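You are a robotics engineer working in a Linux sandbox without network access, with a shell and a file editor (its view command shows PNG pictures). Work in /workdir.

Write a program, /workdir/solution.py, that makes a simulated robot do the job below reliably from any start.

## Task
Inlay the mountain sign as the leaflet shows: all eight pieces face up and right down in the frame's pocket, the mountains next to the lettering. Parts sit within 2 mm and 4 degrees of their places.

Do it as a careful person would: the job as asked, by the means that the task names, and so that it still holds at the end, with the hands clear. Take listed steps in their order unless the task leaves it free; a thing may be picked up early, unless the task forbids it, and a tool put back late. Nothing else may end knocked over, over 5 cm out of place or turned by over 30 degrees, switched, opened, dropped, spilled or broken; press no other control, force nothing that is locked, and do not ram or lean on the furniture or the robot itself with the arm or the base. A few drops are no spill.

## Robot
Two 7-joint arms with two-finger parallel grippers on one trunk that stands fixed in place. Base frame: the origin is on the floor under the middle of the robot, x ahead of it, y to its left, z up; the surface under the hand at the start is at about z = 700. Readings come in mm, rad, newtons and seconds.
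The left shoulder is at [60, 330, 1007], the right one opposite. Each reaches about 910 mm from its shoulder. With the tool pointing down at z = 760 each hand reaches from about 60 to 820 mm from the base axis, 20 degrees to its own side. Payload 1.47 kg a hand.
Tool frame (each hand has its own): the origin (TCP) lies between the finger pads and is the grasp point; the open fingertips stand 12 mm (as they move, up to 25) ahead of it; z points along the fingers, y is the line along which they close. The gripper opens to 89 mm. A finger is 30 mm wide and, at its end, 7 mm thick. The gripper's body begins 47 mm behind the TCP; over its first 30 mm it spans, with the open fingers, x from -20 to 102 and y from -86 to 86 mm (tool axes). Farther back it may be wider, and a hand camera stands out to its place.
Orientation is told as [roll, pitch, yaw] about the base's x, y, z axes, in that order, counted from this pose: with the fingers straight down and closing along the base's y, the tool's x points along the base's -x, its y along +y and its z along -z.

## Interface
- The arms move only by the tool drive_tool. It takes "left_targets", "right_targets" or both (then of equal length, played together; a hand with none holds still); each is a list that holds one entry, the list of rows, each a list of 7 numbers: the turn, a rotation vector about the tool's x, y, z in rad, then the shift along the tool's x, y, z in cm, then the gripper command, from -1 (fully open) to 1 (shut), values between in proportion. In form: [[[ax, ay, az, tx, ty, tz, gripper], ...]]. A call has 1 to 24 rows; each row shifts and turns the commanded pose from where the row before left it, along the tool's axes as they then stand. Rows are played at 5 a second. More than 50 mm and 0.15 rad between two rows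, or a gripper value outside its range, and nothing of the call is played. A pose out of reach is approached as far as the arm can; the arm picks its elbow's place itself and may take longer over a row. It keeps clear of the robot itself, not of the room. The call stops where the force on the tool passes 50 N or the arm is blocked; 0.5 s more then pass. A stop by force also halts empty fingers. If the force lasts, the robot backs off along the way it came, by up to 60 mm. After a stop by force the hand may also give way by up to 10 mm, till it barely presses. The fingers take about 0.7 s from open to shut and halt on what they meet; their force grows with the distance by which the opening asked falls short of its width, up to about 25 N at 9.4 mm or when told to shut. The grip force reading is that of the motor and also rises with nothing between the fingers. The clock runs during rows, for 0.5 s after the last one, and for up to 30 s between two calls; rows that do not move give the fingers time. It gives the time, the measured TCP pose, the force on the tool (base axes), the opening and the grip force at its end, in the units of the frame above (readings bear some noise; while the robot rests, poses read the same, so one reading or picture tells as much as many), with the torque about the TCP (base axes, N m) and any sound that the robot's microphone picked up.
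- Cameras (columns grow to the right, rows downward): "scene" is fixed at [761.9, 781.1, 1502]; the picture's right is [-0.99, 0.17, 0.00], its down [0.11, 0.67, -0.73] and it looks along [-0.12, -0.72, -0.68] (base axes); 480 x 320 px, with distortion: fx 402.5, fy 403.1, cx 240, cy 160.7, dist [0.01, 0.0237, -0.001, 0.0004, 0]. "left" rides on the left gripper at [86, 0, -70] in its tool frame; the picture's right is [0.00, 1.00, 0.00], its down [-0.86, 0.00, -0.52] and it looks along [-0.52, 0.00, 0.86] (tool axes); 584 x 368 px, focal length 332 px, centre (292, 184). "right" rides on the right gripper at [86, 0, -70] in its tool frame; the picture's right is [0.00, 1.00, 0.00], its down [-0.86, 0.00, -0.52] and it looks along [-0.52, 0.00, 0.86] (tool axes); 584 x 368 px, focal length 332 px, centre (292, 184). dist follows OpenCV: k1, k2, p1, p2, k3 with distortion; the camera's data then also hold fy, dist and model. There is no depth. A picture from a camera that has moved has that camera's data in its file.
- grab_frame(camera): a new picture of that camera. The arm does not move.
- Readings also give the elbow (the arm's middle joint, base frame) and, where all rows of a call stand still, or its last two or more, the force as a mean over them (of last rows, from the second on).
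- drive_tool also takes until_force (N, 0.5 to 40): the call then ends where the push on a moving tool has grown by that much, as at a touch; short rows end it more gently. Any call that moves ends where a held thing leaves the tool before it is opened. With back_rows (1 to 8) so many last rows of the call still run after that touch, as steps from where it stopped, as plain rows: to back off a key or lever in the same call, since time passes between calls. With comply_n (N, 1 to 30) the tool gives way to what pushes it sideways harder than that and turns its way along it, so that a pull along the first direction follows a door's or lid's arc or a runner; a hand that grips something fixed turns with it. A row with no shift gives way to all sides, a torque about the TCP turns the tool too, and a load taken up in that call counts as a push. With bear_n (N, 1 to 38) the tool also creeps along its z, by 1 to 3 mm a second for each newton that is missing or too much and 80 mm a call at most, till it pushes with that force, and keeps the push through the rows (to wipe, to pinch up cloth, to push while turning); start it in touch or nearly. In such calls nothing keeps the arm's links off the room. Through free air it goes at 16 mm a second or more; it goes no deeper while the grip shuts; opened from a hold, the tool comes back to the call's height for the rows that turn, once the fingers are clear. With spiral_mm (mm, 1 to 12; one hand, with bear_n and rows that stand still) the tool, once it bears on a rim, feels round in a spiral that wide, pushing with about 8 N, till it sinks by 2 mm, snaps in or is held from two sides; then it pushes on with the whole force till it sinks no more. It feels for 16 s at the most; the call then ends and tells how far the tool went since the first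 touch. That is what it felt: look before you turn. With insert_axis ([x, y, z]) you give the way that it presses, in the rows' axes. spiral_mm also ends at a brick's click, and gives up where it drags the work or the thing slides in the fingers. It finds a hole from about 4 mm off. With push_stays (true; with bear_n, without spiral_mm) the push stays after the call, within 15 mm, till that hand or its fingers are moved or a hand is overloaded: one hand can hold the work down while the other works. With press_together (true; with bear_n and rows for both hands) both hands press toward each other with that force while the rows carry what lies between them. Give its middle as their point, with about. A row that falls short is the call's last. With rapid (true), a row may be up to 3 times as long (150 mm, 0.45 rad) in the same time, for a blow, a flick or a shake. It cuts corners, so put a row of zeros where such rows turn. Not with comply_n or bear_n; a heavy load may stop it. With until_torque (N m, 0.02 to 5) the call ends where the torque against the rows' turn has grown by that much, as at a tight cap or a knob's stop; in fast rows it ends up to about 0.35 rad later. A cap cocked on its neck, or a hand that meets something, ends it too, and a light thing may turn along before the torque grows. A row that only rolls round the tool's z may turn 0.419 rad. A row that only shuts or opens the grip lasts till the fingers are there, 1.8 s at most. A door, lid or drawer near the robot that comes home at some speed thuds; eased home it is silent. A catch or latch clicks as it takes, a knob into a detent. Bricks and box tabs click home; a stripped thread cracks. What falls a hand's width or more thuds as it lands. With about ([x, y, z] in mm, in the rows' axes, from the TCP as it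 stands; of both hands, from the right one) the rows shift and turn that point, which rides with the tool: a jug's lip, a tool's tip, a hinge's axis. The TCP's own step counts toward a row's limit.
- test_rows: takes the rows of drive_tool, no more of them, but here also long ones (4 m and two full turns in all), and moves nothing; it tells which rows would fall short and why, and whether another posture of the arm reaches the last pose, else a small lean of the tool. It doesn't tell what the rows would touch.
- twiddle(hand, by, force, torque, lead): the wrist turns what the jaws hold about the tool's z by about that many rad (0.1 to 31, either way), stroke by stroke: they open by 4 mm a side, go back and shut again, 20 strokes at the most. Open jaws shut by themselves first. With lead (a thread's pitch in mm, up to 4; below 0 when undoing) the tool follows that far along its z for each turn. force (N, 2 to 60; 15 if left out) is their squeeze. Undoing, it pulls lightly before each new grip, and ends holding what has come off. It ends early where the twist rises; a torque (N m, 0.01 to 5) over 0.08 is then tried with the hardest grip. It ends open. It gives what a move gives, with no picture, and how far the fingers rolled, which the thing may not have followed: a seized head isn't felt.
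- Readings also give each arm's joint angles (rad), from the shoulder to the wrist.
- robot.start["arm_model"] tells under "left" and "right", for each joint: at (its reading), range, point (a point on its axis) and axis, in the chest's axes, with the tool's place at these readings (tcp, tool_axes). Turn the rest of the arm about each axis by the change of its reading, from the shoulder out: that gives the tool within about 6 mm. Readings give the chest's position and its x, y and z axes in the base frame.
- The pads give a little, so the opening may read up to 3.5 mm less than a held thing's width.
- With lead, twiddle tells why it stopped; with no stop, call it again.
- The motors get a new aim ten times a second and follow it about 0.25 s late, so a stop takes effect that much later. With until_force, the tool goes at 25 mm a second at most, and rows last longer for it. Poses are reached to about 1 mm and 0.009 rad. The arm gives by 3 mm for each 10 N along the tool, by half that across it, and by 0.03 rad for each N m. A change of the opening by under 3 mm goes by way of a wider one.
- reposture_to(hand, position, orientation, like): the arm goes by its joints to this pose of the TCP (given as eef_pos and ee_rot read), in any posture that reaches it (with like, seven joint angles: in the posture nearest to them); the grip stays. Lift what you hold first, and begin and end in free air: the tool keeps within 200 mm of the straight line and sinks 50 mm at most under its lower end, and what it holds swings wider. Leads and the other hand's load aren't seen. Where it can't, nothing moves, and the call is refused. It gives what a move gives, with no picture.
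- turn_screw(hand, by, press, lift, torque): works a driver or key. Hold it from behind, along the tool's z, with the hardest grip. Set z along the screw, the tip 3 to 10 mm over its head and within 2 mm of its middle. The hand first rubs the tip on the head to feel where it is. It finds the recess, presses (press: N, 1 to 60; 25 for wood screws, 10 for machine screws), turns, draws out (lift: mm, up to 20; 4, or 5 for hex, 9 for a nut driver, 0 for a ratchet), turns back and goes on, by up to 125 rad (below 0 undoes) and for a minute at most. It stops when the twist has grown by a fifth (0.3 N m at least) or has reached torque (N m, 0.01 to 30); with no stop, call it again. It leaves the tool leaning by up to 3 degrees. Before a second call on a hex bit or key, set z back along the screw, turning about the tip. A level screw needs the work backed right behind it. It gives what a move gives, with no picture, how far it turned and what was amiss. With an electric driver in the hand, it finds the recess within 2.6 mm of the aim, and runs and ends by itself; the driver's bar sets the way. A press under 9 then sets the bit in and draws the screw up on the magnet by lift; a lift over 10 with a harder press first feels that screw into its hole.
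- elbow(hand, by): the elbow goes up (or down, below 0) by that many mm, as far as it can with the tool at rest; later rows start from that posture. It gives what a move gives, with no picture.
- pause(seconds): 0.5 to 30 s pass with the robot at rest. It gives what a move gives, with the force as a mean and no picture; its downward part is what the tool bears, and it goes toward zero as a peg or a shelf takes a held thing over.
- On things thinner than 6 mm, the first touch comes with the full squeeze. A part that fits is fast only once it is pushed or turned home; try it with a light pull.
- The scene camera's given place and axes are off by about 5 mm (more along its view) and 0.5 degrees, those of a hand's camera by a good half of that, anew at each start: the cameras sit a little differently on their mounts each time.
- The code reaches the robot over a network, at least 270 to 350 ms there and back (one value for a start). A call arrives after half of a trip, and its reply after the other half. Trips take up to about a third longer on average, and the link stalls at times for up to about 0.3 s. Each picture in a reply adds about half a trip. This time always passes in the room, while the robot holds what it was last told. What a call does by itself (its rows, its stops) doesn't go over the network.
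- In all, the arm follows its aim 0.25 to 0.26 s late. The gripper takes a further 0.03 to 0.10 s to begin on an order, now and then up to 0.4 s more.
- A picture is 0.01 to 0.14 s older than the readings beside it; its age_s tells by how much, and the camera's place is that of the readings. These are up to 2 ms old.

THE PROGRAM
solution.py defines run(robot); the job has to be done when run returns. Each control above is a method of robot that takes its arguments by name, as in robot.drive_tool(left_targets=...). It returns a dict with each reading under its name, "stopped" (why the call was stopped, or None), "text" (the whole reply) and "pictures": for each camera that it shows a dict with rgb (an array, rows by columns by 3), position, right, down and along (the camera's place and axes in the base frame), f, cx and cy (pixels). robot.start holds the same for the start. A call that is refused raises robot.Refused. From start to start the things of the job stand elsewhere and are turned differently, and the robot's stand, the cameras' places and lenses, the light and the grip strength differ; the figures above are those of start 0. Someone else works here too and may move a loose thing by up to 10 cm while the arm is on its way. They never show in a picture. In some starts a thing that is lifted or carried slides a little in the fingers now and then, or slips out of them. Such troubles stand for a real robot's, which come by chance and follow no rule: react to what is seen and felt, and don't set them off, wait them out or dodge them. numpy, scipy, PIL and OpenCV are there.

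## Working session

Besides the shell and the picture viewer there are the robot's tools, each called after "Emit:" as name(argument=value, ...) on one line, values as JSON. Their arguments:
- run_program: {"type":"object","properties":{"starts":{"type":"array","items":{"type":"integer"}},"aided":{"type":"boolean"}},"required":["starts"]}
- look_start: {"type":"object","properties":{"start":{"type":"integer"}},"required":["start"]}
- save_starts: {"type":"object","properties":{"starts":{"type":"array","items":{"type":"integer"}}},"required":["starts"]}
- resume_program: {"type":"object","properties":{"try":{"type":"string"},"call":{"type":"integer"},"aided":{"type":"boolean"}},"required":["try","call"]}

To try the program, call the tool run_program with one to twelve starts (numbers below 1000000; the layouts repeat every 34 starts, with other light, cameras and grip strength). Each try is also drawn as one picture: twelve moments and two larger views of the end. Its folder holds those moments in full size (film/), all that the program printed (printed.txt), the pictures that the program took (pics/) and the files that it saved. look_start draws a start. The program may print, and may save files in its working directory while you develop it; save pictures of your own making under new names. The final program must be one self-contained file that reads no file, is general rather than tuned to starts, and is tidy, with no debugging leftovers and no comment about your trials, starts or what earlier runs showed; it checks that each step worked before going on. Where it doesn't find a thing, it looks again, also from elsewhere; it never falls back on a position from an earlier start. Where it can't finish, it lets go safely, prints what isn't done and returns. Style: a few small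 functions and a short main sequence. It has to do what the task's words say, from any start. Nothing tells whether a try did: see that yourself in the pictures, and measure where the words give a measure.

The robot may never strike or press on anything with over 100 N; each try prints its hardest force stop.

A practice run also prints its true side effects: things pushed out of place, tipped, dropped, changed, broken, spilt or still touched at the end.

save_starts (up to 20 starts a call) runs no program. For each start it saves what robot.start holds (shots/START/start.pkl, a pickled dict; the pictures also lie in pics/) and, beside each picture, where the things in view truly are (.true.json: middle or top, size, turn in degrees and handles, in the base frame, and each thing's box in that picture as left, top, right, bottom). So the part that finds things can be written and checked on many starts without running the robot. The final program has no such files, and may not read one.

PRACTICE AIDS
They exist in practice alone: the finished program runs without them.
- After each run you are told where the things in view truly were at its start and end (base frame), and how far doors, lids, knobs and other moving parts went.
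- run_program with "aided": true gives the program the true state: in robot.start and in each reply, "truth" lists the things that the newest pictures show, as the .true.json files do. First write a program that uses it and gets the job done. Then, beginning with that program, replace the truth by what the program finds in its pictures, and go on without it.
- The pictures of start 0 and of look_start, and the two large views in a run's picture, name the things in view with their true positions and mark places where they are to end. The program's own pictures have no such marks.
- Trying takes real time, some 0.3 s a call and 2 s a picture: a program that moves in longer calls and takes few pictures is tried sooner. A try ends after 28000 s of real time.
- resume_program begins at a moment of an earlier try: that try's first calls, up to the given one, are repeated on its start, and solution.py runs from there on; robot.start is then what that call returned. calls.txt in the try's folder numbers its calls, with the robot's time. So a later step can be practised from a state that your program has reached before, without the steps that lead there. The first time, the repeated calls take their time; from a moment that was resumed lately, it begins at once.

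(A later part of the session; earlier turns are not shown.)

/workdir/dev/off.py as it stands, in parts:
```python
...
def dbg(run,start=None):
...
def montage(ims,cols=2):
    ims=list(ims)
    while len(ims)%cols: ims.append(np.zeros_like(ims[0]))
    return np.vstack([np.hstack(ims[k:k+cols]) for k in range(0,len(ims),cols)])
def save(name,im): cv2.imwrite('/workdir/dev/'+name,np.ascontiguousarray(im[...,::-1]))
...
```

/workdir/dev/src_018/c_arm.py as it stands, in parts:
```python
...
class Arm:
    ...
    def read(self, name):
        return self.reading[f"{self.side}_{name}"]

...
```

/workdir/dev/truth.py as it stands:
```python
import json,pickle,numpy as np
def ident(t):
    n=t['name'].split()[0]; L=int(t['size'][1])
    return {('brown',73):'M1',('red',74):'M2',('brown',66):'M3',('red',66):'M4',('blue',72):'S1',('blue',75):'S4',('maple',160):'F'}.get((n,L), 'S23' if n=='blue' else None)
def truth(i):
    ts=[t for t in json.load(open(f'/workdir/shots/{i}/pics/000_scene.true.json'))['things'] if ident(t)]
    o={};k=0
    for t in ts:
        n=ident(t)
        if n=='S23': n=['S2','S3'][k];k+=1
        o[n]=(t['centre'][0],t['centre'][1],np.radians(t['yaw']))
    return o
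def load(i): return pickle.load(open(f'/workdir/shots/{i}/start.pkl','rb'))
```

```bash
cd /workdir && cat src/f_work.py; cat dev/logpatch.py; cat dev/off.py
```

```text
# ---------------------------------------------------------------- handling the pieces

# Offsets from each piece's slot along the frame's x and y: where it comes down beside its
# neighbours, and where it enters the pocket after easing them aside.
WAYS_IN = {False: [((1.5, 1.5), (1.2, 1.2)), ((8.0, 1.5), (-0.5, 1.5)),
                   ((8.0, 1.5), (-0.7, 1.5)), ((8.0, 1.5), (-1.0, 1.5))],
           True: [((-5.0, 4.0), (0.9, -0.7)), ((4.0, 7.0), (0.3, -1.1)),
                  ((3.5, 7.0), (0.0, -1.1)), ((5.0, 3.5), (-0.6, -0.6))]}
SNUG = (-0.5, -0.6)                                     # where a mountain is let go
HELD = np.array([1, 1, 0.2, 0.01, 0.003, 0.003])        # spreads of a piece that sits fast
SLID = np.array([10, 1, 6, 0.01, 0.3, 0.01])            # and of one that slides, in tool axes


def track(thing, pose, view, spread):
    """The pose of a thing that is where it is expected, or nearly so."""
    fits = [fit(thing, pose, [view], spread, (4, 3, 2))]
    if fits[0][1] < 0.8:
        fits.append(fit(thing, pose, [view], spread, (24, 12, 6, 4, 3, 2)))
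    found, support = max(fits, key=lambda f: f[1] + 0.08 * (f is fits[0]))
    log("  track", thing.name, [f[1] for f in fits], inverse(pose) @ found)
    if support < (0.45 if apart(fits[0][0], fits[-1][0])[0] < 0.5 else 0.6):
        raise Trouble(f"the {thing.name} is not where it was")
    return found


def watch(arm):
    """See how the piece sits in the fingers. Returns the view."""
    view, piece = arm.look(), arm.load
    expected = view.hand @ inverse(piece.grasp)
    pose, support = fit(piece, expected, [view], HELD, (4, 3, 2))
    log("  watch", piece.name, support, inverse(expected) @ pose)
    if support < 0.75:
        slid, other = fit(piece, expected, [view], SLID, (24, 12, 6, 4, 3, 2), axes=piece.grasp)
        moved = np.abs(view.project(slid, piece.corners) - view.project(pose, piece.corners)).max()
        log("  slid?", other, moved, inverse(expected) @ slid)
        if other > support + 0.15 and moved > 4:
            pose, support = slid, other
    if support < 0.35:
        raise Trouble(f"the {piece.name} sits badly in the fingers")
    piece.pose, piece.grasp = pose, inverse(pose) @ view.hand
    return view


def feasible(bench, piece, plan):
    """Whether there is a way through all poses of a plan, and the robot says that it gets through."""
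    arm, take = plan.arm, piece.pose @ plan.grasp
    leave = (bench.frame.pose @ piece.slot if plan.goal is None else plan.goal) @ plan.grasp
    arrive = overhead(arm, leave) if plan.goal is None else lifted(leave)
    come, tight = route(bench, arm, arm.pose, arm.roll, hover(take), plan.gap)
    if not tight:
        carry, tight = route(bench, arm, lifted(take), arm.posture(take)[1], arrive, plan.width,
                             apply(inverse(plan.grasp), piece.shell))
    return not tight and arm.can_follow([come, [take], [lifted(take), *carry], [leave]])


def choose_plan(bench, piece):
    bench.refresh(without=piece)
    for plan in itertools.chain(direct_plans(bench, piece)[:6], fetch_plans(bench, piece)):
        bench.refresh()
        ready(bench, plan.arm)
        bench.refresh(without=piece)
        log("PLAN", piece.name, plan.arm.side, plan.cost, plan.width, plan.gap, plan.grasp, plan.goal)
        if feasible(bench, piece, plan):
            return plan
    return None


def pick(bench, piece, plan):
    arm = plan.arm
    arm.gap = plan.gap
    travel(bench, arm, hover(piece.pose @ plan.grasp))
    if slant(piece.pose) < 0.01:
        piece.pose = track(piece, piece.pose, arm.look().among(bench.relief), FLAT)
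    plan.origin, pose = piece.pose, piece.pose @ plan.grasp
    if arm.feel(pose, TOUCH) and arm.feel(pose, TOUCH):
        log("met", inverse(pose) @ arm.pose, arm.read("wrist_force"))
        bench.failed.append(pose)
        arm.move(hover(pose))
        raise Trouble(f"the fingers met something beside the {piece.name}")
    arm.settle(pose)
    arm.grip(plan.width - 2)
    arm.grip(SHUT)
    piece.grasp = inverse(piece.pose) @ arm.pose
    log("gripped", arm.read("finger_gap"), plan.width, inverse(plan.grasp) @ piece.grasp, arm.read("wrist_force"))
    if not -5 < arm.read("finger_gap") - plan.width < 3 or arm.pose[2, 3] > pose[2, 3] + 1.5:
        bench.failed.append(pose)
        arm.grip(plan.gap)
        arm.move(hover(pose))
        raise Trouble(f"the fingers missed the {piece.name}")
    arm.load, piece.pressed = piece, False
    clear = shift(z=10 if piece.pose[2, 3] > bench.level + 5 else 2) @ pose
    arm.follow(glide(arm.pose, clear, step=12) + glide(clear, lifted(clear), step=12))
    watch(arm)


def lay(bench, plan, place):
    """Set the held piece down on the table and let go of it."""
    arm, piece = plan.arm, plan.arm.load
    pose = place @ piece.grasp
    travel(bench, arm, lifted(pose))
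    if not arm.feel(shift(z=6) @ pose, TOUCH):
        arm.feel(shift(z=-4) @ pose, TOUCH, step=1.0)
    log("laid", inverse(place) @ arm.pose @ inverse(piece.grasp))
    if arm.pose[2, 3] > pose[2, 3] + 12:
        arm.move(hover(pose))
        bench.others = np.r_[bench.others, apply(place, piece.face[::5] * [1, 1, 0.6])]
        raise Trouble(f"something lies where the {piece.name} was to be laid")
    piece.pose = place
    arm.grip(plan.gap)
    arm.move(hover(arm.pose))


def put_aside(bench, plan):
    """Lay the held piece down wherever there is room."""
    piece = plan.arm.load
    bench.refresh(without=piece)
    place = resting_place(bench, piece, plan)
    lay(bench, plan, plan.origin if place is None else place)


def insert(bench, arm):
    """Start the held piece into its slot and let go of it there."""
    def hand(offset, height):
        """The hand's pose with the piece's underside so high over the frame's face."""
        return bench.frame.pose @ shift(*offset, RIM - FLOOR + height) @ piece.slot @ piece.grasp

    def look():
        view = watch(arm).behind([piece, *bench.inlaid])
        bench.frame.pose = track(bench.frame, bench.frame.pose, view, SETTLED)
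        bench.refresh(without=piece)

    def where():
        return inverse(hand((0, 0), 0) @ inverse(piece.grasp)) @ arm.pose @ inverse(piece.grasp), arm.lowest - face, arm.read("wrist_force"), bool(arm.reading["stopped"])

    piece = arm.load
    # The fingertips come down as far as the left neighbour's face, if there is one.
    face = bench.level + FLOOR + piece.height - (0 if piece.strip else PINCH - 2)
    beside, first = np.array(WAYS_IN[piece.sky][piece.strip])
    x, y = 1.2 * unit(first - beside)
    travel(bench, arm, overhead(arm, hand(beside, FLOOR - RIM)))
    for aim in first + [(0, 0), (x, y), (x - y, y + x), (x + y, y - x)]:
        look()
        arm.move(hand(beside, 20))
        arm.settle(hand(beside, 20))
        if arm.feel(shift(z=-17) @ arm.pose, TOUCH, step=3.0):
            beside = 1.7 * beside
        else:
            look()
            arm.feel(hand(aim, 2), 2 * TOUCH, step=1.5)
            arm.settle(hand(aim, 2))
            log("aimed", *where())
            arm.feel(shift(z=face - 1.5 - arm.lowest) @ arm.pose, 1.5 * TOUCH, step=1.0)
        log("entered", *where())
        if arm.lowest < face + 0.7 or arm.pose[2, 3] < hand(aim, -2)[2, 3]:
            step = (0, 0) if piece.sky else hand(SNUG, 0)[:2, 3] - arm.pose[:2, 3]
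            arm.feel(shift(*step, float(arm.read("wrist_force")[2] > 3)) @ arm.pose, TOUCH, step=1.0)
            log("rested", *where())
            piece.pose = bench.frame.pose @ piece.slot
            arm.grip(WIDTH + 7)
            return arm.move(shift(z=14) @ arm.pose)
        arm.move(shift(z=hand(aim, 22)[2, 3] - arm.pose[2, 3]) @ arm.pose)
    raise Trouble(f"the {piece.name} does not go into its slot")


def drag(arm, step):
    """Slide what lies under the fingertips along, bearing lightly on it."""
    arm.drive(glide(arm.pose, shift(*step) @ arm.pose, step=2.0), rest=3, bear_n=TOUCH)


def press(bench, arm, piece):
    """Push a piece home with the shut fingertips, and feel that it is right down."""
    spot, slot = np.array([0, 4 * piece.sky, piece.height]), bench.frame.pose @ piece.slot
    bench.refresh(without=piece)
    start, home = apply(piece.pose, spot), apply(slot, spot)
    height = touch(bench, arm, start, 16) + start[2] - home[2]
    off = np.linalg.norm((home - start)[:2])
    slide = height > -1.5 and off > (1 if height > 1.5 else 2.5)
    if slide:
        drag(arm, (home - start)[:2] * (1 + 1 / off))
        log("slid", height, arm.lowest - home[2], arm.read("wrist_force"))
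    piece.pressed, piece.inlaid = True, abs(height) < 1.5 and not slide
    arm.move(overhead(arm, arm.pose))
    if not piece.inlaid:
        raise Trouble(f"the {piece.name} is not seen to be right home")


def nudge(bench, piece):
    """Drag a piece that the fingers cannot get round to where there is more room."""
    body = apply(piece.pose, piece.shell)
    middle = body.mean(0)
    middle[2] = body[np.hypot(*(body - middle)[:, :2].T) < 12, 2].max()
    arm = nearest_arm(bench, middle)
    ready(bench, arm)
    bench.refresh(without=piece)
    step = way_out(bench, piece)
    log("nudge", piece.name, step)
    if abs(touch(bench, arm, middle, 16)) < 8:
        drag(arm, step)
        piece.pose = shift(*step) @ piece.pose
    arm.move(overhead(arm, arm.pose))
    seek(bench, piece)


def advance(bench, piece):
    """Inlay a piece, or first bring it to a place from where that can be done."""
    distance, angle = apart(piece.pose, bench.frame.pose @ piece.slot)
    if distance < (2.5 if piece.pressed else 9) and angle < 0.3:
        return press(bench, bench.active, piece)
    bench.plan = plan = choose_plan(bench, piece)
    if plan is None:
        return nudge(bench, piece)
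    pick(bench, piece, plan)
    if plan.goal is None:
        insert(bench, plan.arm)
        press(bench, plan.arm, piece)
    else:
        lay(bench, plan, plan.goal)
        if slant(plan.goal) > 0.05:
            seek(bench, piece)


def inspect(bench):
    """Look at the sign, and take back the tick from each piece that does not show in its slot."""
    views = overview(bench, 300)
    for piece in bench.inlaid:
        bench.refresh(without=piece)
        for view in views:
            pose, support = fit(piece, piece.pose, [view.among(bench.relief)], FLAT, (4, 3, 2))
            colour = sample(view.masks[piece.colour], view.project(pose, piece.face)).mean()
            log("inspect", piece.name, support, colour, inverse(piece.pose) @ pose)
            piece.inlaid = support > 0.4 and colour > 0.6 and apart(pose, piece.pose)[0] < 4
        piece.pressed = False


def free_hand(bench):
    """Draw the working hand back, and lay down what it holds."""
    for arm in bench.arms:
        if arm.pose[2, 3] < bench.level + 90:
            arm.feel(raised(arm, arm.pose @ shift(z=-20), arm.pose[2, 3] + 30), 3 * TOUCH)
        if arm.load:
            put_aside(bench, bench.plan)


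def recover(bench, piece):
    free_hand(bench)
    seek(bench, piece)


def persist(robot, step, remedy, tries):
    """Call step until it returns without trouble, with the remedy in between."""
    for attempt in range(tries):
        try:
            if attempt:
                remedy()
            return step()
        except (Trouble, robot.Refused) as trouble:
            print(f"Looking again: {trouble}.")
    raise Trouble("too many tries")


def inlay(bench, piece):
    if piece.pose is None:
        raise Trouble(f"the {piece.name} has not been seen yet")
    for _ in range(5):
        if not piece.inlaid:
            advance(bench, piece)
    if not piece.inlaid:
        raise Trouble(f"the {piece.name} cannot be brought to a handy place")


def inlay_all(robot, bench):
    for piece in bench.pieces:
        persist(robot, lambda: inlay(bench, piece), lambda: recover(bench, piece), 10)


def withdraw(bench):
    free_hand(bench)
    bench.refresh()
    if bench.active:
        park(bench, bench.active)


def run(robot):
    bench = Bench(robot)
    try:
        persist(robot, lambda: survey(bench), lambda: free_hand(bench), 3)
        inlay_all(robot, bench)
        persist(robot, lambda: inspect(bench), lambda: free_hand(bench), 3)
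        inlay_all(robot, bench)
    except Trouble as trouble:
        print(f"Giving up: {trouble}.")
    try:
        persist(robot, lambda: withdraw(bench), lambda: None, 3)
    except Trouble:
        print("Not done: the hand could not be drawn back.")
    for piece in bench.pieces:
        if not piece.inlaid:
            print(f"Not done: the {piece.name} is not inlaid.")
import pickle as _pk
np.set_printoptions(precision=2,suppress=True,linewidth=200)
def _fmt(x):
    if isinstance(x,str): return x[:70]
    if isinstance(x,np.ndarray) and x.shape==(4,4):
        r=rotvec(x)
        if abs(x[2,2])>.5 and x[2,2]>0: return f"<{x[0,3]:.1f} {x[1,3]:.1f} {x[2,3]:.1f} yaw {np.degrees(heading(x)):.1f} tilt {np.degrees(x[2,0]):.1f},{np.degrees(x[2,1]):.1f}>"
        return f"<{x[0,3]:.1f} {x[1,3]:.1f} {x[2,3]:.1f} az {np.degrees(np.arctan2(-x[1,0],-x[0,0])):.1f} z {x[0,2]:.2f},{x[1,2]:.2f}>"
    if isinstance(x,(float,np.floating)): return f"{x:.2f}"
    if isinstance(x,(list,tuple)): return '['+' '.join(map(_fmt,x))+']'
    return str(x)
_S={'n':0,'clock':0,'views':[]}
def log(*a): print(f"[{_S['n']} {_S['clock']:.0f}s]",*map(_fmt,a))
class _Proxy:
    def __init__(s,r): s._r=r; s.start=r.start; s.Refused=r.Refused
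    def __getattr__(s,k):
        f=getattr(s._r,k)
        def g(**kw):
            _S['n']+=1; r=f(**kw); _S['clock']=r.get('clock',_S['clock'])
            if k=='test_rows' and 'short' in r['text']: print('  test:',r['text'][:300])
            if r.get('stopped') and 'as much as was asked' not in r['stopped']: print('  STOP',r['stopped'][:200])
            return r
        return g
_look=Arm.look
def _look2(self):
    pic=self.robot.grab_frame(camera=self.side)["pictures"][self.side]
    _S['views'].append(dict(n=_S['n'],side=self.side,pic={k:v for k,v in pic.items() if k!='rgb'},jpg=cv2.imencode('.png',pic['rgb'])[1],given=self.given_mount,mount=self.mount,white=self.white,gap=self.read("finger_gap")))
    return View(self,pic)
Arm.look=_look2
_follow=Arm.follow
def _follow2(self,poses,**o):
    if o: log('TIGHT')
    try: _follow(self,poses,**o)
    finally:
        if len(poses)>6:
            s,r,_,_=self.posture(self.pose)
            log('  at',self.side,self.pose,f'stretch {s:.0f} roll {r:.2f}/{self.roll:.2f}')
Arm.follow=_follow2
_track=track
def track(thing,pose,view,*a,**k):
    r=None
    try:
        r=_track(thing,pose,view,*a,**k); return r
    finally: _S.setdefault('tracks',[]).append((len(_S['views'])-1,thing.name,pose,r))
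_watch=watch
def watch(arm):
    piece=arm.load; g=piece.grasp; ok=False
    try:
        v=_watch(arm); ok=True; return v
    finally: _S.setdefault('tracks',[]).append((len(_S['views'])-1,piece.name,arm.pose@inverse(g),piece.pose if ok else None))
_run=run
_Bench=Bench
class Bench(_Bench):
    def __init__(s,r): _Bench.__init__(s,r); _S['bench']=s
def run(robot):
    try: _run(_Proxy(robot))
    finally:
        b=_S.get('bench')
        _pk.dump(dict(views=_S['views'],others=b.others,tracks=_S.get('tracks'),poses=[t.pose for t in [b.frame,*b.pieces]],ground=b.ground),open('dbg.pkl','wb'))
import sys,time,pickle,json,glob; sys.path.insert(0,'/workdir/dev')
from truth import *
exec(''.join(open(f).read() for f in sorted(glob.glob('/workdir/src/[a-f]_*.py'))))
exec(open('/workdir/dev/draw.py').read())
np.set_printoptions(precision=2,suppress=True,linewidth=200)
def log(*a): print(*a)
class R:
    def __init__(s,i): s.start=load(i)
def dbg(run,start=None):
    d=pickle.load(open(f'/workdir/runs/{run}/dbg.pkl','rb'))
    i=int(run.split('start')[-1])
    b=Bench(R(i%34 if i%34<24 else 0))
    V=[]
    for v in d['views']:
        a=b.arms[v['side']=='right']; a.given_mount=v['given']; a.mount=v['mount']; a.white=v['white']
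    for v in d['views']:
        a=b.arms[v['side']=='right']
        a.reading=dict(a.reading); a.reading[a.side+'_finger_gap']=v.get('gap',0)
        V.append(View(a,dict(v['pic'],rgb=cv2.imdecode(v['jpg'],1)))); V[-1].n=v['n']
    for t,p in zip([b.frame,*b.pieces],d['poses']): t.pose=p
    b.others=d.get('others',np.zeros((0,3))); b.ground=d['ground']; b.refresh()
    return b,V,d
def montage(ims,cols=2):
    ims=list(ims)
    while len(ims)%cols: ims.append(np.zeros_like(ims[0]))
    return np.vstack([np.hstack(ims[k:k+cols]) for k in range(0,len(ims),cols)])
def save(name,im): cv2.imwrite('/workdir/dev/'+name,np.ascontiguousarray(im[...,::-1]))
def topmap(b,extra=()):
    s=1.4; im=np.full((1120,1120,3),255,np.uint8)
    def px(p): return (int((400-p[1])*s),int((1100-p[0])*s))
    for g in range(-400,1200,100):
        cv2.line(im,px((g,-500)),px((g,500)),(230,230,230)); cv2.line(im,px((0,g)),px((1200,g)),(230,230,230))
        cv2.putText(im,str(g),px((g,395)),0,.4,(0,0,0)); cv2.putText(im,str(g),px((310,g)),0,.4,(0,0,0))
    P=b.points[np.argsort(b.points[:,2])]
    for p in P:
        c=cv2.applyColorMap(np.uint8([[np.clip(np.sqrt(max(0,p[2]-700)/280)*255,0,255)]]),cv2.COLORMAP_JET)[0,0][::-1]
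        cv2.circle(im,px(p),1,tuple(map(int,c)),-1)
    for t in [b.frame,*b.pieces]:
        if t.pose is not None: cv2.polylines(im,[np.array([px(p) for p in apply(t.pose,at_height(t.outline,0))])],True,(0,0,0))
    for poly,c in extra: cv2.polylines(im,[np.array([px(p) for p in poly])],True,c)
    return im
def scatter(P,xr,yr,s=2.5,C=None,polys=()):
    im=np.full((int((yr[1]-yr[0])*s),int((xr[1]-xr[0])*s),3),255,np.uint8)
    px=lambda p:(int((p[0]-xr[0])*s),int((yr[1]-p[1])*s))
    for g in range(-2000,2000,20):
        c=(200,200,200) if g%100==0 else (238,238,238)
        cv2.line(im,px((g,yr[0])),px((g,yr[1])),c); cv2.line(im,px((xr[0],g)),px((xr[1],g)),c)
        if g%100==0: cv2.putText(im,str(g),px((g,yr[0]+2)),0,.4,(0,0,0)); cv2.putText(im,str(g),px((xr[0],g)),0,.4,(0,0,0))
    for k,p in enumerate(P): cv2.circle(im,px(p),1,(0,0,200) if C is None else tuple(map(int,C[k])),-1)
    for poly,c in polys: cv2.polylines(im,[np.array([px(p) for p in poly])],True,c)
    return im
```

```bash
cd /workdir && cat dev/draw.py; cat > dev/t14.py <<'E'
exec(open('/workdir/dev/off.py').read())
b,V,d=dbg('018_start12')
ims=[V[-1].rgb.astype(np.uint8)]
b,V,d=dbg('018_start10')
print([v.n for v in V])
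for v in V:
    if v.n in (157,159,163,167,170): ims.append(v.rgb.astype(np.uint8))
save('m.png',montage(ims))
E
python3 dev/t14.py; cut -c1-170 runs/018_start10/printed.txt | sed -n 140,300p | grep -v -E "rank|found|  at "
```

```text
def maskim(v):
    m=v.masks;o=v.rgb*0.25
    for k,c in (('maple',(200,200,100)),('blue',(0,100,255)),('red',(255,0,0)),('brown',(0,200,0))): o[m[k]>0]=c
    return o.astype(np.uint8)
def overlay(v,items,s=2,base=None):
    im=cv2.resize((v.rgb if base is None else base).astype(np.uint8),None,fx=s,fy=s,interpolation=cv2.INTER_CUBIC)
    for t,p,c in items:
        pts,_,_=edge_points(t,p,v,True)
        for u in v.project(p,pts):
            if v.shows(u[None])[0]: cv2.circle(im,tuple(np.round((u+.5)*s-.5).astype(int)),1,c,-1)
    return im
def matchim(v,t,p,reach=3,s=3,base=None):
    im=cv2.resize(((v.rgb/255)**.7*255 if base is None else base).astype(np.uint8),None,fx=s,fy=s,interpolation=cv2.INTER_CUBIC)
    P,_,_=edge_points(t,p,v,reach<4)
    for u in v.project(p,P): cv2.circle(im,tuple(np.round((u+.5)*s-.5).astype(int)),2,(0,120,255) if v.shows(u[None],5)[0] else (90,90,90),-1)
    pts,pix,n,N=match_edges(t,p,v,reach)
    r=((pix-v.project(p,pts))*n).sum(1)
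    for u,e in zip(pix,r): cv2.circle(im,tuple(np.round((u+.5)*s-.5).astype(int)),2,(0,255,0) if abs(e)<.8 else (255,0,255),-1)
    return im
[1, 2, 6, 9, 12, 15, 19, 22, 25, 28, 31, 34, 39, 42, 45, 48, 51, 54, 57, 60, 63, 66, 69, 72, 75, 78, 81, 88, 99, 102, 105, 109, 112, 118, 120, 126, 137, 140, 143, 146, 149, 157, 159, 163, 167, 170, 176, 179, 186, 190, 204, 207, 210, 213, 216, 227, 230, 233, 236, 239, 247, 249, 253, 265, 271, 273, 279, 284, 287, 301, 307, 317, 325, 327, 333, 347, 353, 362, 368, 370, 379, 382, 385, 388, 391, 399, 401, 404, 418, 423, 425, 430, 442, 450, 452, 457, 470, 478, 482, 485, 488, 491, 494, 502, 510, 515, 517, 521, 535]
[239 461s]   track red mountain piece 2 [0.94] <0.1 -0.3 0.0 yaw 0.3 tilt -0.0,-0.0>
[245 472s] gripped 39.80 39.70 <-0.3 -0.2 0.3 yaw 0.0 tilt 0.0,0.1> [0.20 0.50 0.30]
[247 475s]   watch red mountain piece 2 0.62 <0.0 2.4 -0.1 yaw 0.0 tilt -0.0,-0.2>
[247 475s]   slid? 0.64 1.57 <-0.3 2.4 -0.7 yaw 0.2 tilt -0.1,-0.1>
[249 478s]   watch red mountain piece 2 0.58 <-0.2 0.8 -0.0 yaw 0.0 tilt -0.0,-0.0>
[249 478s]   slid? 0.69 5.74 <-0.2 1.4 0.9 yaw 0.1 tilt -0.1,2.4>
[249 478s]   track frame [1.00] <-0.4 0.0 0.0 yaw 0.1 tilt 0.0,-0.0>
[253 484s]   watch red mountain piece 2 0.62 <0.0 0.0 0.0 yaw 0.0 tilt -0.0,-0.0>
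[253 484s]   slid? 0.81 2.15 <-0.4 -1.3 -1.2 yaw 0.4 tilt -0.1,-1.2>
[253 484s]   track frame [1.00] <0.2 0.3 0.1 yaw -0.0 tilt 0.0,-0.0>
[255 488s] aimed <-0.1 2.0 1.9 yaw -0.2 tilt -0.1,0.5> 3.55 [-0.30 0.10 -0.10] False
[256 490s] entered <-0.1 2.5 -1.8 yaw -0.2 tilt -0.2,0.4> -0.12 [-1.00 -1.00 2.00] False
[257 492s] rested <-0.5 1.8 -1.9 yaw -0.1 tilt -0.2,0.4> -0.22 [0.40 -0.10 2.50] True
[261 500s] touched -0.40 [0.70 -0.30 0.50] stopped in row 11 (left hand): the force on the tool changed by as muc
[262 502s] PLAN brown mountain piece 3 left 0.00 39.70 57.70 <-1.2 0.0 42.6 az -90.0 z 0.00,0.00> None
[265 505s]   track brown mountain piece 3 [0.98] <0.6 0.2 0.0 yaw -0.4 tilt 0.0,0.0>
[269 514s] gripped 39.60 39.70 <-0.3 0.1 -0.3 yaw 0.1 tilt -0.1,0.1> [1.10 -0.20 1.20]
[271 516s]   watch brown mountain piece 3 0.64 <0.1 2.8 -0.1 yaw 0.0 tilt -0.0,-0.1>
[271 516s]   slid? 0.83 1.56 <0.5 3.0 -0.5 yaw -0.1 tilt 0.0,0.2>
[273 519s]   watch brown mountain piece 3 0.76 <0.5 0.3 -0.1 yaw -0.0 tilt 0.0,0.2>
[273 519s]   track frame [1.00] <-0.3 -1.1 -0.0 yaw -0.0 tilt 0.0,-0.0>
[279 527s]   watch brown mountain piece 3 0.76 <0.1 -0.0 -0.0 yaw -0.0 tilt 0.0,0.0>
[279 527s]   track frame [1.00] <0.4 -0.2 0.0 yaw 0.1 tilt 0.0,-0.0>
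[281 531s] aimed <-0.1 1.6 2.2 yaw -0.0 tilt 0.3,-0.1> 4.70 [-0.70 -2.10 -0.40] False
[282 534s] entered <-0.6 1.9 -1.2 yaw 0.0 tilt 0.1,0.0> 1.33 [0.40 -2.70 3.80] False
[284 536s]   watch brown mountain piece 3 0.81 <0.0 -0.0 -0.0 yaw 0.0 tilt 0.0,-0.0>
[284 536s]   track frame [0.88] <-1.0 -0.1 -0.1 yaw -0.0 tilt 0.0,-0.0>
[287 540s]   watch brown mountain piece 3 0.81 <0.0 -0.0 -0.0 yaw -0.0 tilt 0.0,-0.0>
[287 540s]   track frame [0.97] <-0.0 -0.2 0.0 yaw 0.1 tilt 0.0,-0.0>
[291 547s] aimed <-2.8 1.2 2.2 yaw -0.2 tilt 0.2,0.2> 4.67 [1.10 -2.50 0.40] False
[292 549s] entered <-3.4 1.9 -2.7 yaw -0.1 tilt 0.1,0.3> -0.24 [-0.80 -2.70 1.10] False
[293 551s] rested <-3.2 0.4 -2.8 yaw 0.0 tilt -0.2,0.5> -0.40 [3.90 0.30 -0.10] False
[297 559s] touched -0.47 [0.50 0.10 1.20] stopped in row 14 (left hand): the force on the tool changed by as muc
[298 562s] PLAN red mountain piece 4 left 1.28 48.70 66.70 <0.3 -8.1 37.1 az 138.0 z -0.13,0.12> <649.0 175.2 699.7 yaw -96.1 tilt 0.0,0.0>
[301 568s]   track red mountain piece 4 [0.76 0.76] <0.0 0.5 -0.0 yaw -0.2 tilt -0.0,0.0>
[305 577s] gripped 48.70 48.70 <0.1 -0.2 0.2 yaw 0.8 tilt -0.1,0.0> [-0.60 0.60 1.00]
[307 580s]   watch red mountain piece 4 0.56 <0.5 -0.5 -0.1 yaw -0.0 tilt -0.0,0.3>
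[307 580s]   slid? 0.86 1.80 <-0.5 0.3 -1.0 yaw -0.8 tilt -0.8,0.6>
[311 593s] laid <-0.2 0.5 -0.2 yaw 0.0 tilt -0.1,0.2>
[314 598s] PLAN red mountain piece 4 left 0.51 39.70 57.70 <2.5 -9.6 44.5 az -90.0 z -0.00,0.14> None
[317 604s]   track red mountain piece 4 [0.88] <-0.8 -0.5 0.0 yaw -0.7 tilt -0.0,-0.0>
[323 615s] gripped 39.70 39.70 <-0.5 -0.1 -0.5 yaw -0.1 tilt 0.2,0.1> [-0.40 -0.30 -0.20]
[325 617s]   watch red mountain piece 4 0.73 <-0.1 2.7 -0.1 yaw 0.0 tilt -0.0,-0.2>
[325 617s]   slid? 0.94 1.21 <-0.1 2.7 -0.2 yaw 0.1 tilt -0.1,0.4>
[327 620s]   watch red mountain piece 4 0.92 <-0.0 0.1 0.0 yaw 0.0 tilt -0.0,-0.5>
[327 620s]   track frame [0.25 1.00] <-3.4 -2.2 0.0 yaw -0.2 tilt 0.0,0.0>
[333 628s]   watch red mountain piece 4 0.92 <0.1 -0.1 -0.0 yaw 0.0 tilt -0.0,-0.2>
[333 628s]   track frame [0.91] <0.2 0.4 0.0 yaw 0.1 tilt 0.0,0.0>
[337 634s] aimed <-1.0 0.8 2.0 yaw 0.0 tilt -0.2,0.0> 4.18 [0.40 -0.20 0.30] False
[338 637s] entered <-0.6 2.3 -2.4 yaw 0.0 tilt -0.2,0.1> -0.23 [0.20 -1.20 3.50] False
[339 639s] rested <-1.2 -0.5 -2.0 yaw 0.2 tilt -0.2,0.5> -0.01 [2.40 -0.70 0.00] False
[343 647s] touched -0.38 [-1.00 -0.10 0.60] stopped in row 12 (left hand): the force on the tool changed by as muc
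[344 649s] PLAN blue sky piece 1 left 0.06 39.70 57.70 <2.7 -1.6 30.6 az 90.0 z 0.00,-0.00> <481.0 211.2 699.7 yaw -67.6 tilt 0.0,0.0>
[347 654s]   track blue sky piece 1 [0.73 0.73] <0.2 0.1 0.0 yaw -0.1 tilt -0.0,0.0>
[351 663s] gripped 39.70 39.70 <0.6 0.1 0.1 yaw 0.1 tilt 0.1,-0.3> [0.90 0.20 -0.30]
[353 666s]   watch blue sky piece 1 0.61 <-0.4 -2.5 -0.0 yaw -0.0 tilt 0.0,0.3>
[353 666s]   slid? 0.83 2.76 <-0.5 -2.3 -0.4 yaw -0.5 tilt -0.3,1.8>
[356 677s] laid <-0.4 1.4 0.0 yaw -0.1 tilt -0.1,0.1>
[358 681s] PLAN blue sky piece 1 left 0.00 39.70 57.70 <2.7 15.4 36.6 az -90.0 z 0.00,0.00> None
[362 689s]   track blue sky piece 1 [0.82] <-0.8 0.3 0.0 yaw -0.1 tilt -0.0,-0.0>
[366 698s] gripped 39.40 39.70 <0.1 -0.5 -0.7 yaw 0.2 tilt -0.0,-0.1> [0.40 0.40 0.20]
[368 700s]   watch blue sky piece 1 0.89 <-0.6 2.2 -0.1 yaw 0.0 tilt -0.0,-0.7>
[370 705s]   watch blue sky piece 1 0.68 <0.1 -0.1 0.0 yaw -0.0 tilt 0.0,-0.1>
[370 705s]   slid? 0.70 1.01 <0.1 -0.5 -0.2 yaw -0.0 tilt 0.1,-0.8>
[370 705s]   track frame [0.59 0.65] <0.0 -0.3 0.0 yaw -0.4 tilt 0.0,0.0>
Looking again: the frame is not where it was.
[374 718s] laid <-0.1 -1.1 -0.0 yaw -0.2 tilt -0.1,-0.2>
[379 726s] frame [0.83 0.00 0.00] <654.3 337.3 699.7 yaw -97.1 tilt -0.0,-0.0>
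[388 739s] located blue sky piece 1 2.82 0.84 <477.9 211.9 699.7 yaw -96.6 tilt 0.0,-0.0> <209.1 -194.1 -13.0 yaw 0.5 tilt 0.0,0.0>
[388 739s] PLAN blue sky piece 1 left 0.00 39.70 57.70 <2.7 15.4 36.6 az -90.0 z 0.00,0.00> None
[391 754s]   track blue sky piece 1 [1.00] <0.4 0.0 0.0 yaw -0.0 tilt 0.0,-0.0>
[397 765s] gripped 39.60 39.70 <-0.4 -0.2 -0.3 yaw -0.4 tilt -0.0,0.1> [0.10 -0.90 0.00]
[399 767s]   watch blue sky piece 1 0.68 <0.0 2.3 -0.1 yaw 0.0 tilt 0.0,-0.6>
[399 767s]   slid? 0.89 2.05 <-0.2 1.2 -0.8 yaw 0.3 tilt -0.2,-1.9>
[401 772s]   watch blue sky piece 1 0.76 <0.0 -0.1 -0.0 yaw 0.0 tilt 0.0,-0.2>
[401 772s]   track frame [0.64 0.63] <-0.6 0.2 -0.0 yaw 0.1 tilt -0.0,-0.0>
[404 776s]   watch blue sky piece 1 0.73 <0.0 0.0 0.0 yaw 0.0 tilt -0.0,-0.1>
[404 776s]   slid? 0.68 0.71 <0.0 -0.1 0.1 yaw 0.1 tilt -0.1,-0.4>
[404 776s]   track frame [0.68 0.59] <0.2 -0.2 -0.0 yaw 0.1 tilt -0.0,-0.0>
[408 782s] aimed <0.8 -1.7 1.1 yaw 0.2 tilt -0.2,-0.0> 7.42 [2.70 2.30 0.30] False
[409 786s] entered <1.6 -1.2 -6.6 yaw 0.2 tilt -0.1,-0.0> -0.28 [2.20 1.70 1.10] False
[410 787s] rested <1.6 -1.2 -6.8 yaw 0.2 tilt -0.1,-0.0> -0.48 [2.10 2.10 1.30] False
[414 794s] touched -0.23 [-0.90 0.30 1.00] stopped in row 12 (left hand): the force on the tool changed by as muc
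[415 796s] PLAN blue sky piece 2 left 0.00 39.70 57.70 <-2.1 11.3 36.6 az -90.0 z 0.00,0.00> None
[418 800s]   track blue sky piece 2 [0.74 0.74] <1.4 -0.6 -0.0 yaw -0.2 tilt -0.0,-0.0>
[421 807s] gripped 39.70 39.70 <0.5 -0.0 -0.9 yaw 0.0 tilt 0.2,0.3> [0.40 0.80 1.40]
[423 810s]   watch blue sky piece 2 0.85 <0.2 2.3 -0.1 yaw -0.0 tilt 0.0,-0.6>
[425 814s]   watch blue sky piece 2 0.85 <-0.0 -0.2 0.0 yaw -0.0 tilt 0.0,-0.5>
[425 814s]   track frame [0.82] <1.2 -1.4 -0.0 yaw 0.9 tilt -0.0,-0.0>
[430 820s]   watch blue sky piece 2 0.80 <0.1 -0.1 -0.0 yaw -0.0 tilt 0.0,-0.3>
[430 820s]   track frame [0.84] <0.1 -0.3 0.0 yaw 0.1 tilt 0.0,0.0>
[432 824s] aimed <0.4 -1.3 2.6 yaw -0.0 tilt 0.4,0.3> 5.44 [2.80 -1.10 2.00] False
[433 827s] entered <0.4 -1.5 -2.9 yaw -0.1 tilt 0.2,0.2> -0.03 [3.10 -1.10 3.10] False
[434 828s] rested <0.3 -1.6 -2.9 yaw -0.1 tilt 0.2,0.0> -0.00 [3.20 -1.90 1.60] False
[438 836s] touched -0.32 [-1.00 -1.10 0.90] stopped in row 13 (left hand): the force on the tool changed by as muc
[439 838s] PLAN blue sky piece 3 left 0.51 39.70 57.70 <1.3 3.0 38.5 az -90.0 z -0.00,0.14> None
[442 841s]   track blue sky piece 3 [0.74 0.74] <0.9 0.3 0.0 yaw 0.5 tilt 0.0,-0.0>
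[448 852s] gripped 39.60 39.70 <-0.2 -0.3 0.2 yaw 0.2 tilt -0.3,-0.3> [0.70 -0.80 -0.30]
[450 855s]   watch blue sky piece 3 0.39 <-0.2 -1.0 0.0 yaw -0.0 tilt 0.0,0.2>
[450 855s]   slid? 0.86 13.35 <-0.1 2.6 -0.7 yaw -0.1 tilt 0.0,-2.1>
[452 858s]   watch blue sky piece 3 0.54 <0.2 -0.1 0.0 yaw -0.0 tilt 0.0,0.0>
[452 858s]   slid? 0.79 1.03 <0.2 0.7 1.1 yaw -0.4 tilt 0.1,0.5>
[452 858s]   track frame [0.75 0.91] <-1.0 -2.2 0.0 yaw 0.2 tilt -0.0,0.0>
[457 865s]   watch blue sky piece 3 0.70 <-0.2 0.0 0.0 yaw -0.0 tilt 0.0,0.1>
[457 865s]   slid? 0.79 1.52 <0.0 1.2 1.6 yaw -0.0 tilt -0.0,1.1>
[457 865s]   track frame [0.86] <0.0 -0.1 0.0 yaw -0.1 tilt 0.0,0.0>
[460 871s] aimed <-0.2 -1.0 2.5 yaw -0.0 tilt -0.2,0.3> 4.37 [3.30 -0.10 1.30] False
[461 873s] entered <-0.2 -0.6 -1.7 yaw -0.2 tilt -0.1,0.6> 0.13 [4.80 0.50 3.60] False
[462 874s] rested <-0.1 -1.0 -1.9 yaw -0.2 tilt -0.1,0.6> -0.07 [5.00 0.80 0.90] False
[466 883s] touched -0.27 [-1.20 0.00 0.50] stopped in row 13 (left hand): the force on the tool changed by as muc
[467 885s] PLAN blue sky piece 4 left 0.00 39.70 57.70 <-2.1 -0.0 30.6 az -90.0 z 0.00,-0.00> <589.0 187.2 699.7 yaw -95.8 tilt 0.0,0.0>
[470 891s]   track blue sky piece 4 [0.93] <0.6 0.5 0.0 yaw -0.6 tilt -0.0,-0.0>
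[476 902s] gripped 39.60 39.70 <-0.5 0.6 0.0 yaw 0.0 tilt -0.0,0.2> [-0.60 0.10 0.00]
[478 904s]   watch blue sky piece 4 0.84 <0.8 2.3 -0.1 yaw 0.0 tilt -0.0,-0.1>
  STOP stopped in row 10 (left hand): the held thing left the tool; the commanded pose is now the measured one
Looking again: the blue sky piece 4 slipped out of the fingers.
[482 911s] frame [0.78 0.00 0.00] <648.3 337.4 699.7 yaw -95.9 tilt -0.0,0.0>
[491 923s] located blue sky piece 4 3.02 0.92 <498.3 387.1 699.7 yaw -75.8 tilt 0.0,0.0> <-96.2 -186.9 -13.0 yaw 20.1 tilt 0.0,-0.0>
[491 923s] PLAN blue sky piece 4 left 0.00 39.70 57.70 <-2.1 -0.0 30.6 az -90.0 z 0.00,-0.00> <589.0 187.2 699.7 yaw -95.9 tilt 0.0,0.0>
[494 939s]   track blue sky piece 4 [0.96] <0.0 -0.3 0.0 yaw 0.1 tilt -0.0,-0.0>
[500 950s] gripped 39.30 39.70 <-0.4 0.4 -0.4 yaw -0.0 tilt -0.1,-0.1> [-0.20 0.70 0.60]
[502 952s]   watch blue sky piece 4 0.09 <0.6 1.0 -0.0 yaw 0.0 tilt -0.0,0.1>
[502 952s]   slid? 0.87 4.62 <0.7 2.6 -0.3 yaw 0.2 tilt 0.0,0.3>
[505 963s] laid <0.6 1.1 -0.2 yaw -0.1 tilt -0.1,-0.1>
[507 967s] PLAN blue sky piece 4 left 1.09 39.70 57.70 <-2.1 7.6 38.5 az -90.0 z -0.00,0.14> None
[510 970s]   track blue sky piece 4 [0.83] <0.2 -1.2 0.0 yaw -0.4 tilt 0.0,-0.0>
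```

View /workdir/dev/m.png

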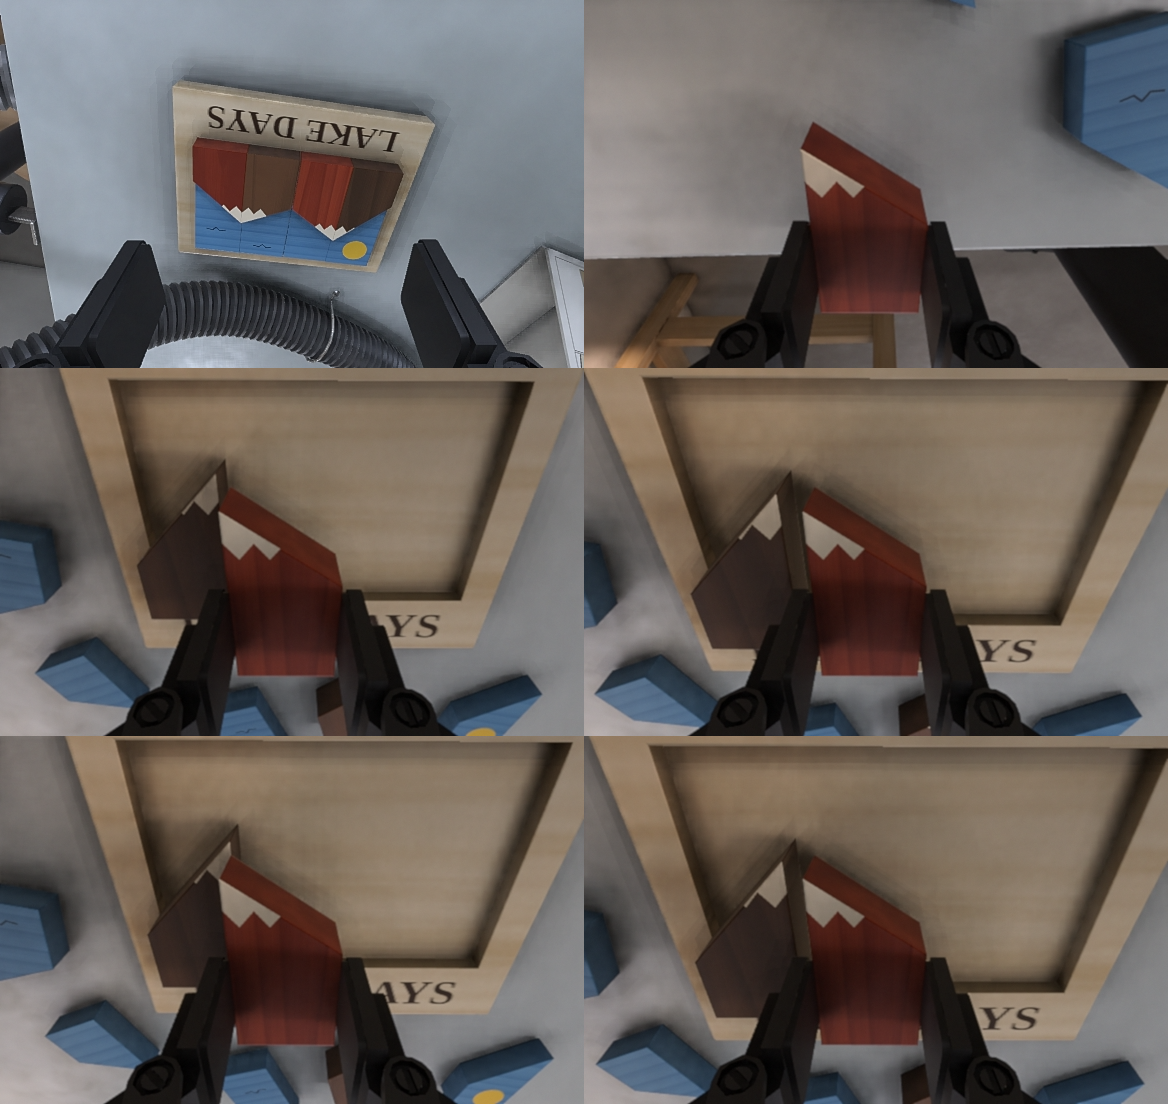

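```bash
cd /workdir && cat runs/018_start10/pics/118_left.json; echo; grep -l dist runs/018_start*/pics/*_{left,right}.json shots/*/pics/*_{left,right}.json 2>/dev/null | wc -l; for s in 5 8 9 10 11 12 13 14; do echo "== $s"; grep calibrated runs/018_start$s/printed.txt | cut -c1-120; grep -A1 gripped runs/018_start$s/printed.txt | grep watch | cut -c1-100 | awk '{printf "%s %s %s %s | ", $8,$9,$10,$11} END {print ""}'; done
```

```text
{"position": [755.5, 497.9, 1023.3], "right": [0.8629, -0.5054, -0.0081], "down": [-0.4299, -0.7422, 0.514], "along": [-0.2658, -0.4401, -0.8577], "f": 332.1, "cx": 292.0, "cy": 184.0, "age_s": 0.019}
0
== 5
[82 125s] calibrated right 0.90 <-0.6 -0.3 -2.1 yaw 0.1 tilt -0.1,0.2> <615.8 -7.8 699.5 yaw -145.0 tilt 0.0,0.0>
[133 249s] calibrated left 0.94 <-1.5 0.2 -3.6 yaw -0.1 tilt 0.2,-0.3> <615.0 -8.2 699.5 yaw -144.5 tilt 0.0,0.0>
0.83 <1.1 0.7 -0.0 | 0.82 <0.9 -0.5 -0.0 | 0.69 <-0.3 -2.6 0.1 | 0.61 <-1.1 -2.1 0.1 | 0.87 <1.2 2.4 0.1 | 0.53 <-0.8 -2.5 0.1 | 0.59 <-1.1 -2.0 0.1 | 0.76 <2.0 1.5 0.1 | 
== 8
[82 126s] calibrated left 0.86 <-1.1 -1.1 -4.6 yaw -0.3 tilt -0.1,0.0> <635.0 283.9 699.3 yaw -90.0 tilt -0.0,-0.0>
0.73 <-2.1 1.7 -0.1 | 0.70 <-1.7 1.3 -0.1 | 0.79 <-1.2 0.8 -0.1 | 0.72 <-1.3 1.7 -0.1 | 0.54 <-1.6 0.7 -0.0 | 0.84 <-1.1 0.3 -0.0 | 0.72 <-1.5 1.3 -0.0 | 0.49 <-1.5 0.4 -0.0 | 
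== 9
[83 120s] calibrated right 0.88 <0.3 1.6 -2.6 yaw -0.0 tilt -0.2,0.4> <627.1 -25.8 699.3 yaw -145.5 tilt -0.0,0.0>
[116 202s] calibrated left 0.93 <0.1 -1.9 0.6 yaw 0.1 tilt 0.2,-0.2> <626.0 -25.0 699.2 yaw -145.6 tilt -0.0,0.0>
0.87 <1.8 -0.2 -0.1 | 0.72 <0.1 -0.4 0.0 | 0.86 <-0.1 1.4 -0.1 | 0.96 <0.2 2.1 -0.0 | 0.75 <0.8 -0.7 0.1 | 0.75 <0.1 -0.4 0.0 | 0.59 <0.1 2.2 -0.1 | 0.73 <1.7 -0.1 -0.0 | 
== 10
[84 130s] calibrated left 0.92 <2.0 -0.3 -0.0 yaw -0.3 tilt -0.1,-0.1> <660.2 327.9 699.3 yaw -96.0 tilt -0.0,-0.0>
0.82 <0.3 2.8 -0.1 | 0.70 <0.5 2.6 -0.0 | 0.62 <0.0 2.4 -0.1 | 0.64 <0.1 2.8 -0.1 | 0.56 <0.5 -0.5 -0.1 | 0.73 <-0.1 2.7 -0.1 | 0.61 <-0.4 -2.5 -0.0 | 0.89 <-0.6 2.2 -0.1 | 0.68 <0.0 2.3 -0.1 | 0.85 <0.2 2.3 -0.1 | 0.39 <-0.2 -1.0 0.0 | 0.84 <0.8 2.3 -0.1 | 0.09 <0.6 1.0 -0.0 | 0.72 <0.4 2.3 -0.0 | 
== 11
[84 124s] calibrated right 0.88 <0.4 -3.5 -5.5 yaw -0.2 tilt 0.2,0.3> <676.3 -134.9 699.2 yaw -131.8 tilt 0.0,-0.0>
[119 213s] calibrated left 0.94 <-0.3 -1.4 1.4 yaw 0.0 tilt -0.1,-0.6> <675.5 -134.5 699.3 yaw -132.0 tilt 0.0,-0.0>
0.82 <-0.5 -0.6 0.0 | 0.85 <0.7 -1.0 0.0 | 0.83 <1.1 0.7 0.0 | 0.65 <-1.4 0.0 -0.0 | 0.76 <1.1 -0.7 -0.0 | 0.66 <1.3 -0.2 0.0 | 0.89 <0.1 0.5 -0.1 | 0.89 <2.0 -0.1 0.0 | 0.74 <1.1 1.6 0.0 | 0.80 <0.9 -0.4 0.0 | 0.86 <-0.9 -0.8 0.0 | 
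== 12
[84 126s] calibrated right 0.92 <3.0 -0.1 -4.6 yaw 0.2 tilt -0.2,-0.1> <628.9 -164.7 699.2 yaw -129.2 tilt 0.0,-0.0>
[291 579s] calibrated left 0.96 <-1.4 -4.5 4.3 yaw -0.0 tilt 0.2,-0.4> <628.3 -162.8 699.3 yaw -128.7 tilt 0.0,-0.0>
0.90 <0.5 -0.2 0.0 | 1.00 <-0.8 0.0 0.1 | 0.72 <0.1 2.3 -0.0 | 0.61 <0.2 0.1 0.0 | 0.71 <0.2 1.1 -0.1 | 0.84 <-0.1 -0.8 0.0 | 0.73 <-0.7 -1.1 -0.0 | 0.88 <1.7 1.1 -0.1 | 0.78 <0.8 0.2 0.0 | 0.89 <-0.0 1.8 -0.0 | 0.85 <-0.2 -0.7 -0.0 | 
== 13
[83 132s] calibrated right 0.91 <0.7 2.9 -1.4 yaw 0.3 tilt 0.2,0.0> <666.2 -126.2 699.3 yaw -139.6 tilt 0.0,0.0>
[120 229s] calibrated left 0.97 <-0.1 -0.9 -2.0 yaw -0.2 tilt -0.1,0.2> <665.6 -127.1 699.3 yaw -139.5 tilt 0.0,0.0>
0.57 <0.0 0.6 0.0 | 0.70 <0.7 0.4 0.0 | 0.71 <0.1 0.3 -0.0 | 0.76 <0.6 0.6 0.0 | 0.53 <0.2 -0.1 -0.0 | 0.89 <1.1 -0.0 0.1 | 0.40 <-0.6 1.4 -0.1 | 0.88 <0.8 -0.0 -0.0 | 0.88 <0.8 -0.2 -0.0 | 0.63 <0.3 0.1 0.0 | 0.50 <-0.1 -0.2 0.0 | 
== 14
[85 137s] calibrated right 0.87 <-1.0 -5.3 -4.4 yaw -0.2 tilt -0.2,-0.0> <592.9 -128.2 699.4 yaw -137.5 tilt 0.0,-0.0>
[201 399s] calibrated left 0.92 <-1.0 0.9 3.8 yaw 0.1 tilt 0.3,-0.0> <594.0 -127.8 699.5 yaw -137.9 tilt -0.0,-0.0>
0.65 <0.8 0.7 -0.0 | 0.73 <-0.8 0.3 0.1 | 0.79 <-0.1 0.8 0.0 | 0.40 <0.4 0.3 0.0 | 0.70 <-0.4 0.1 0.1 | 0.77 <1.8 -0.0 -0.0 | 0.68 <0.8 0.6 0.0 | 0.31 <1.4 1.5 -0.0 | 0.67 <-1.0 0.3 0.0 | 0.88 <-0.5 0.4 -0.0 | 0.73 <-0.3 0.6 -0.0 | 
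```

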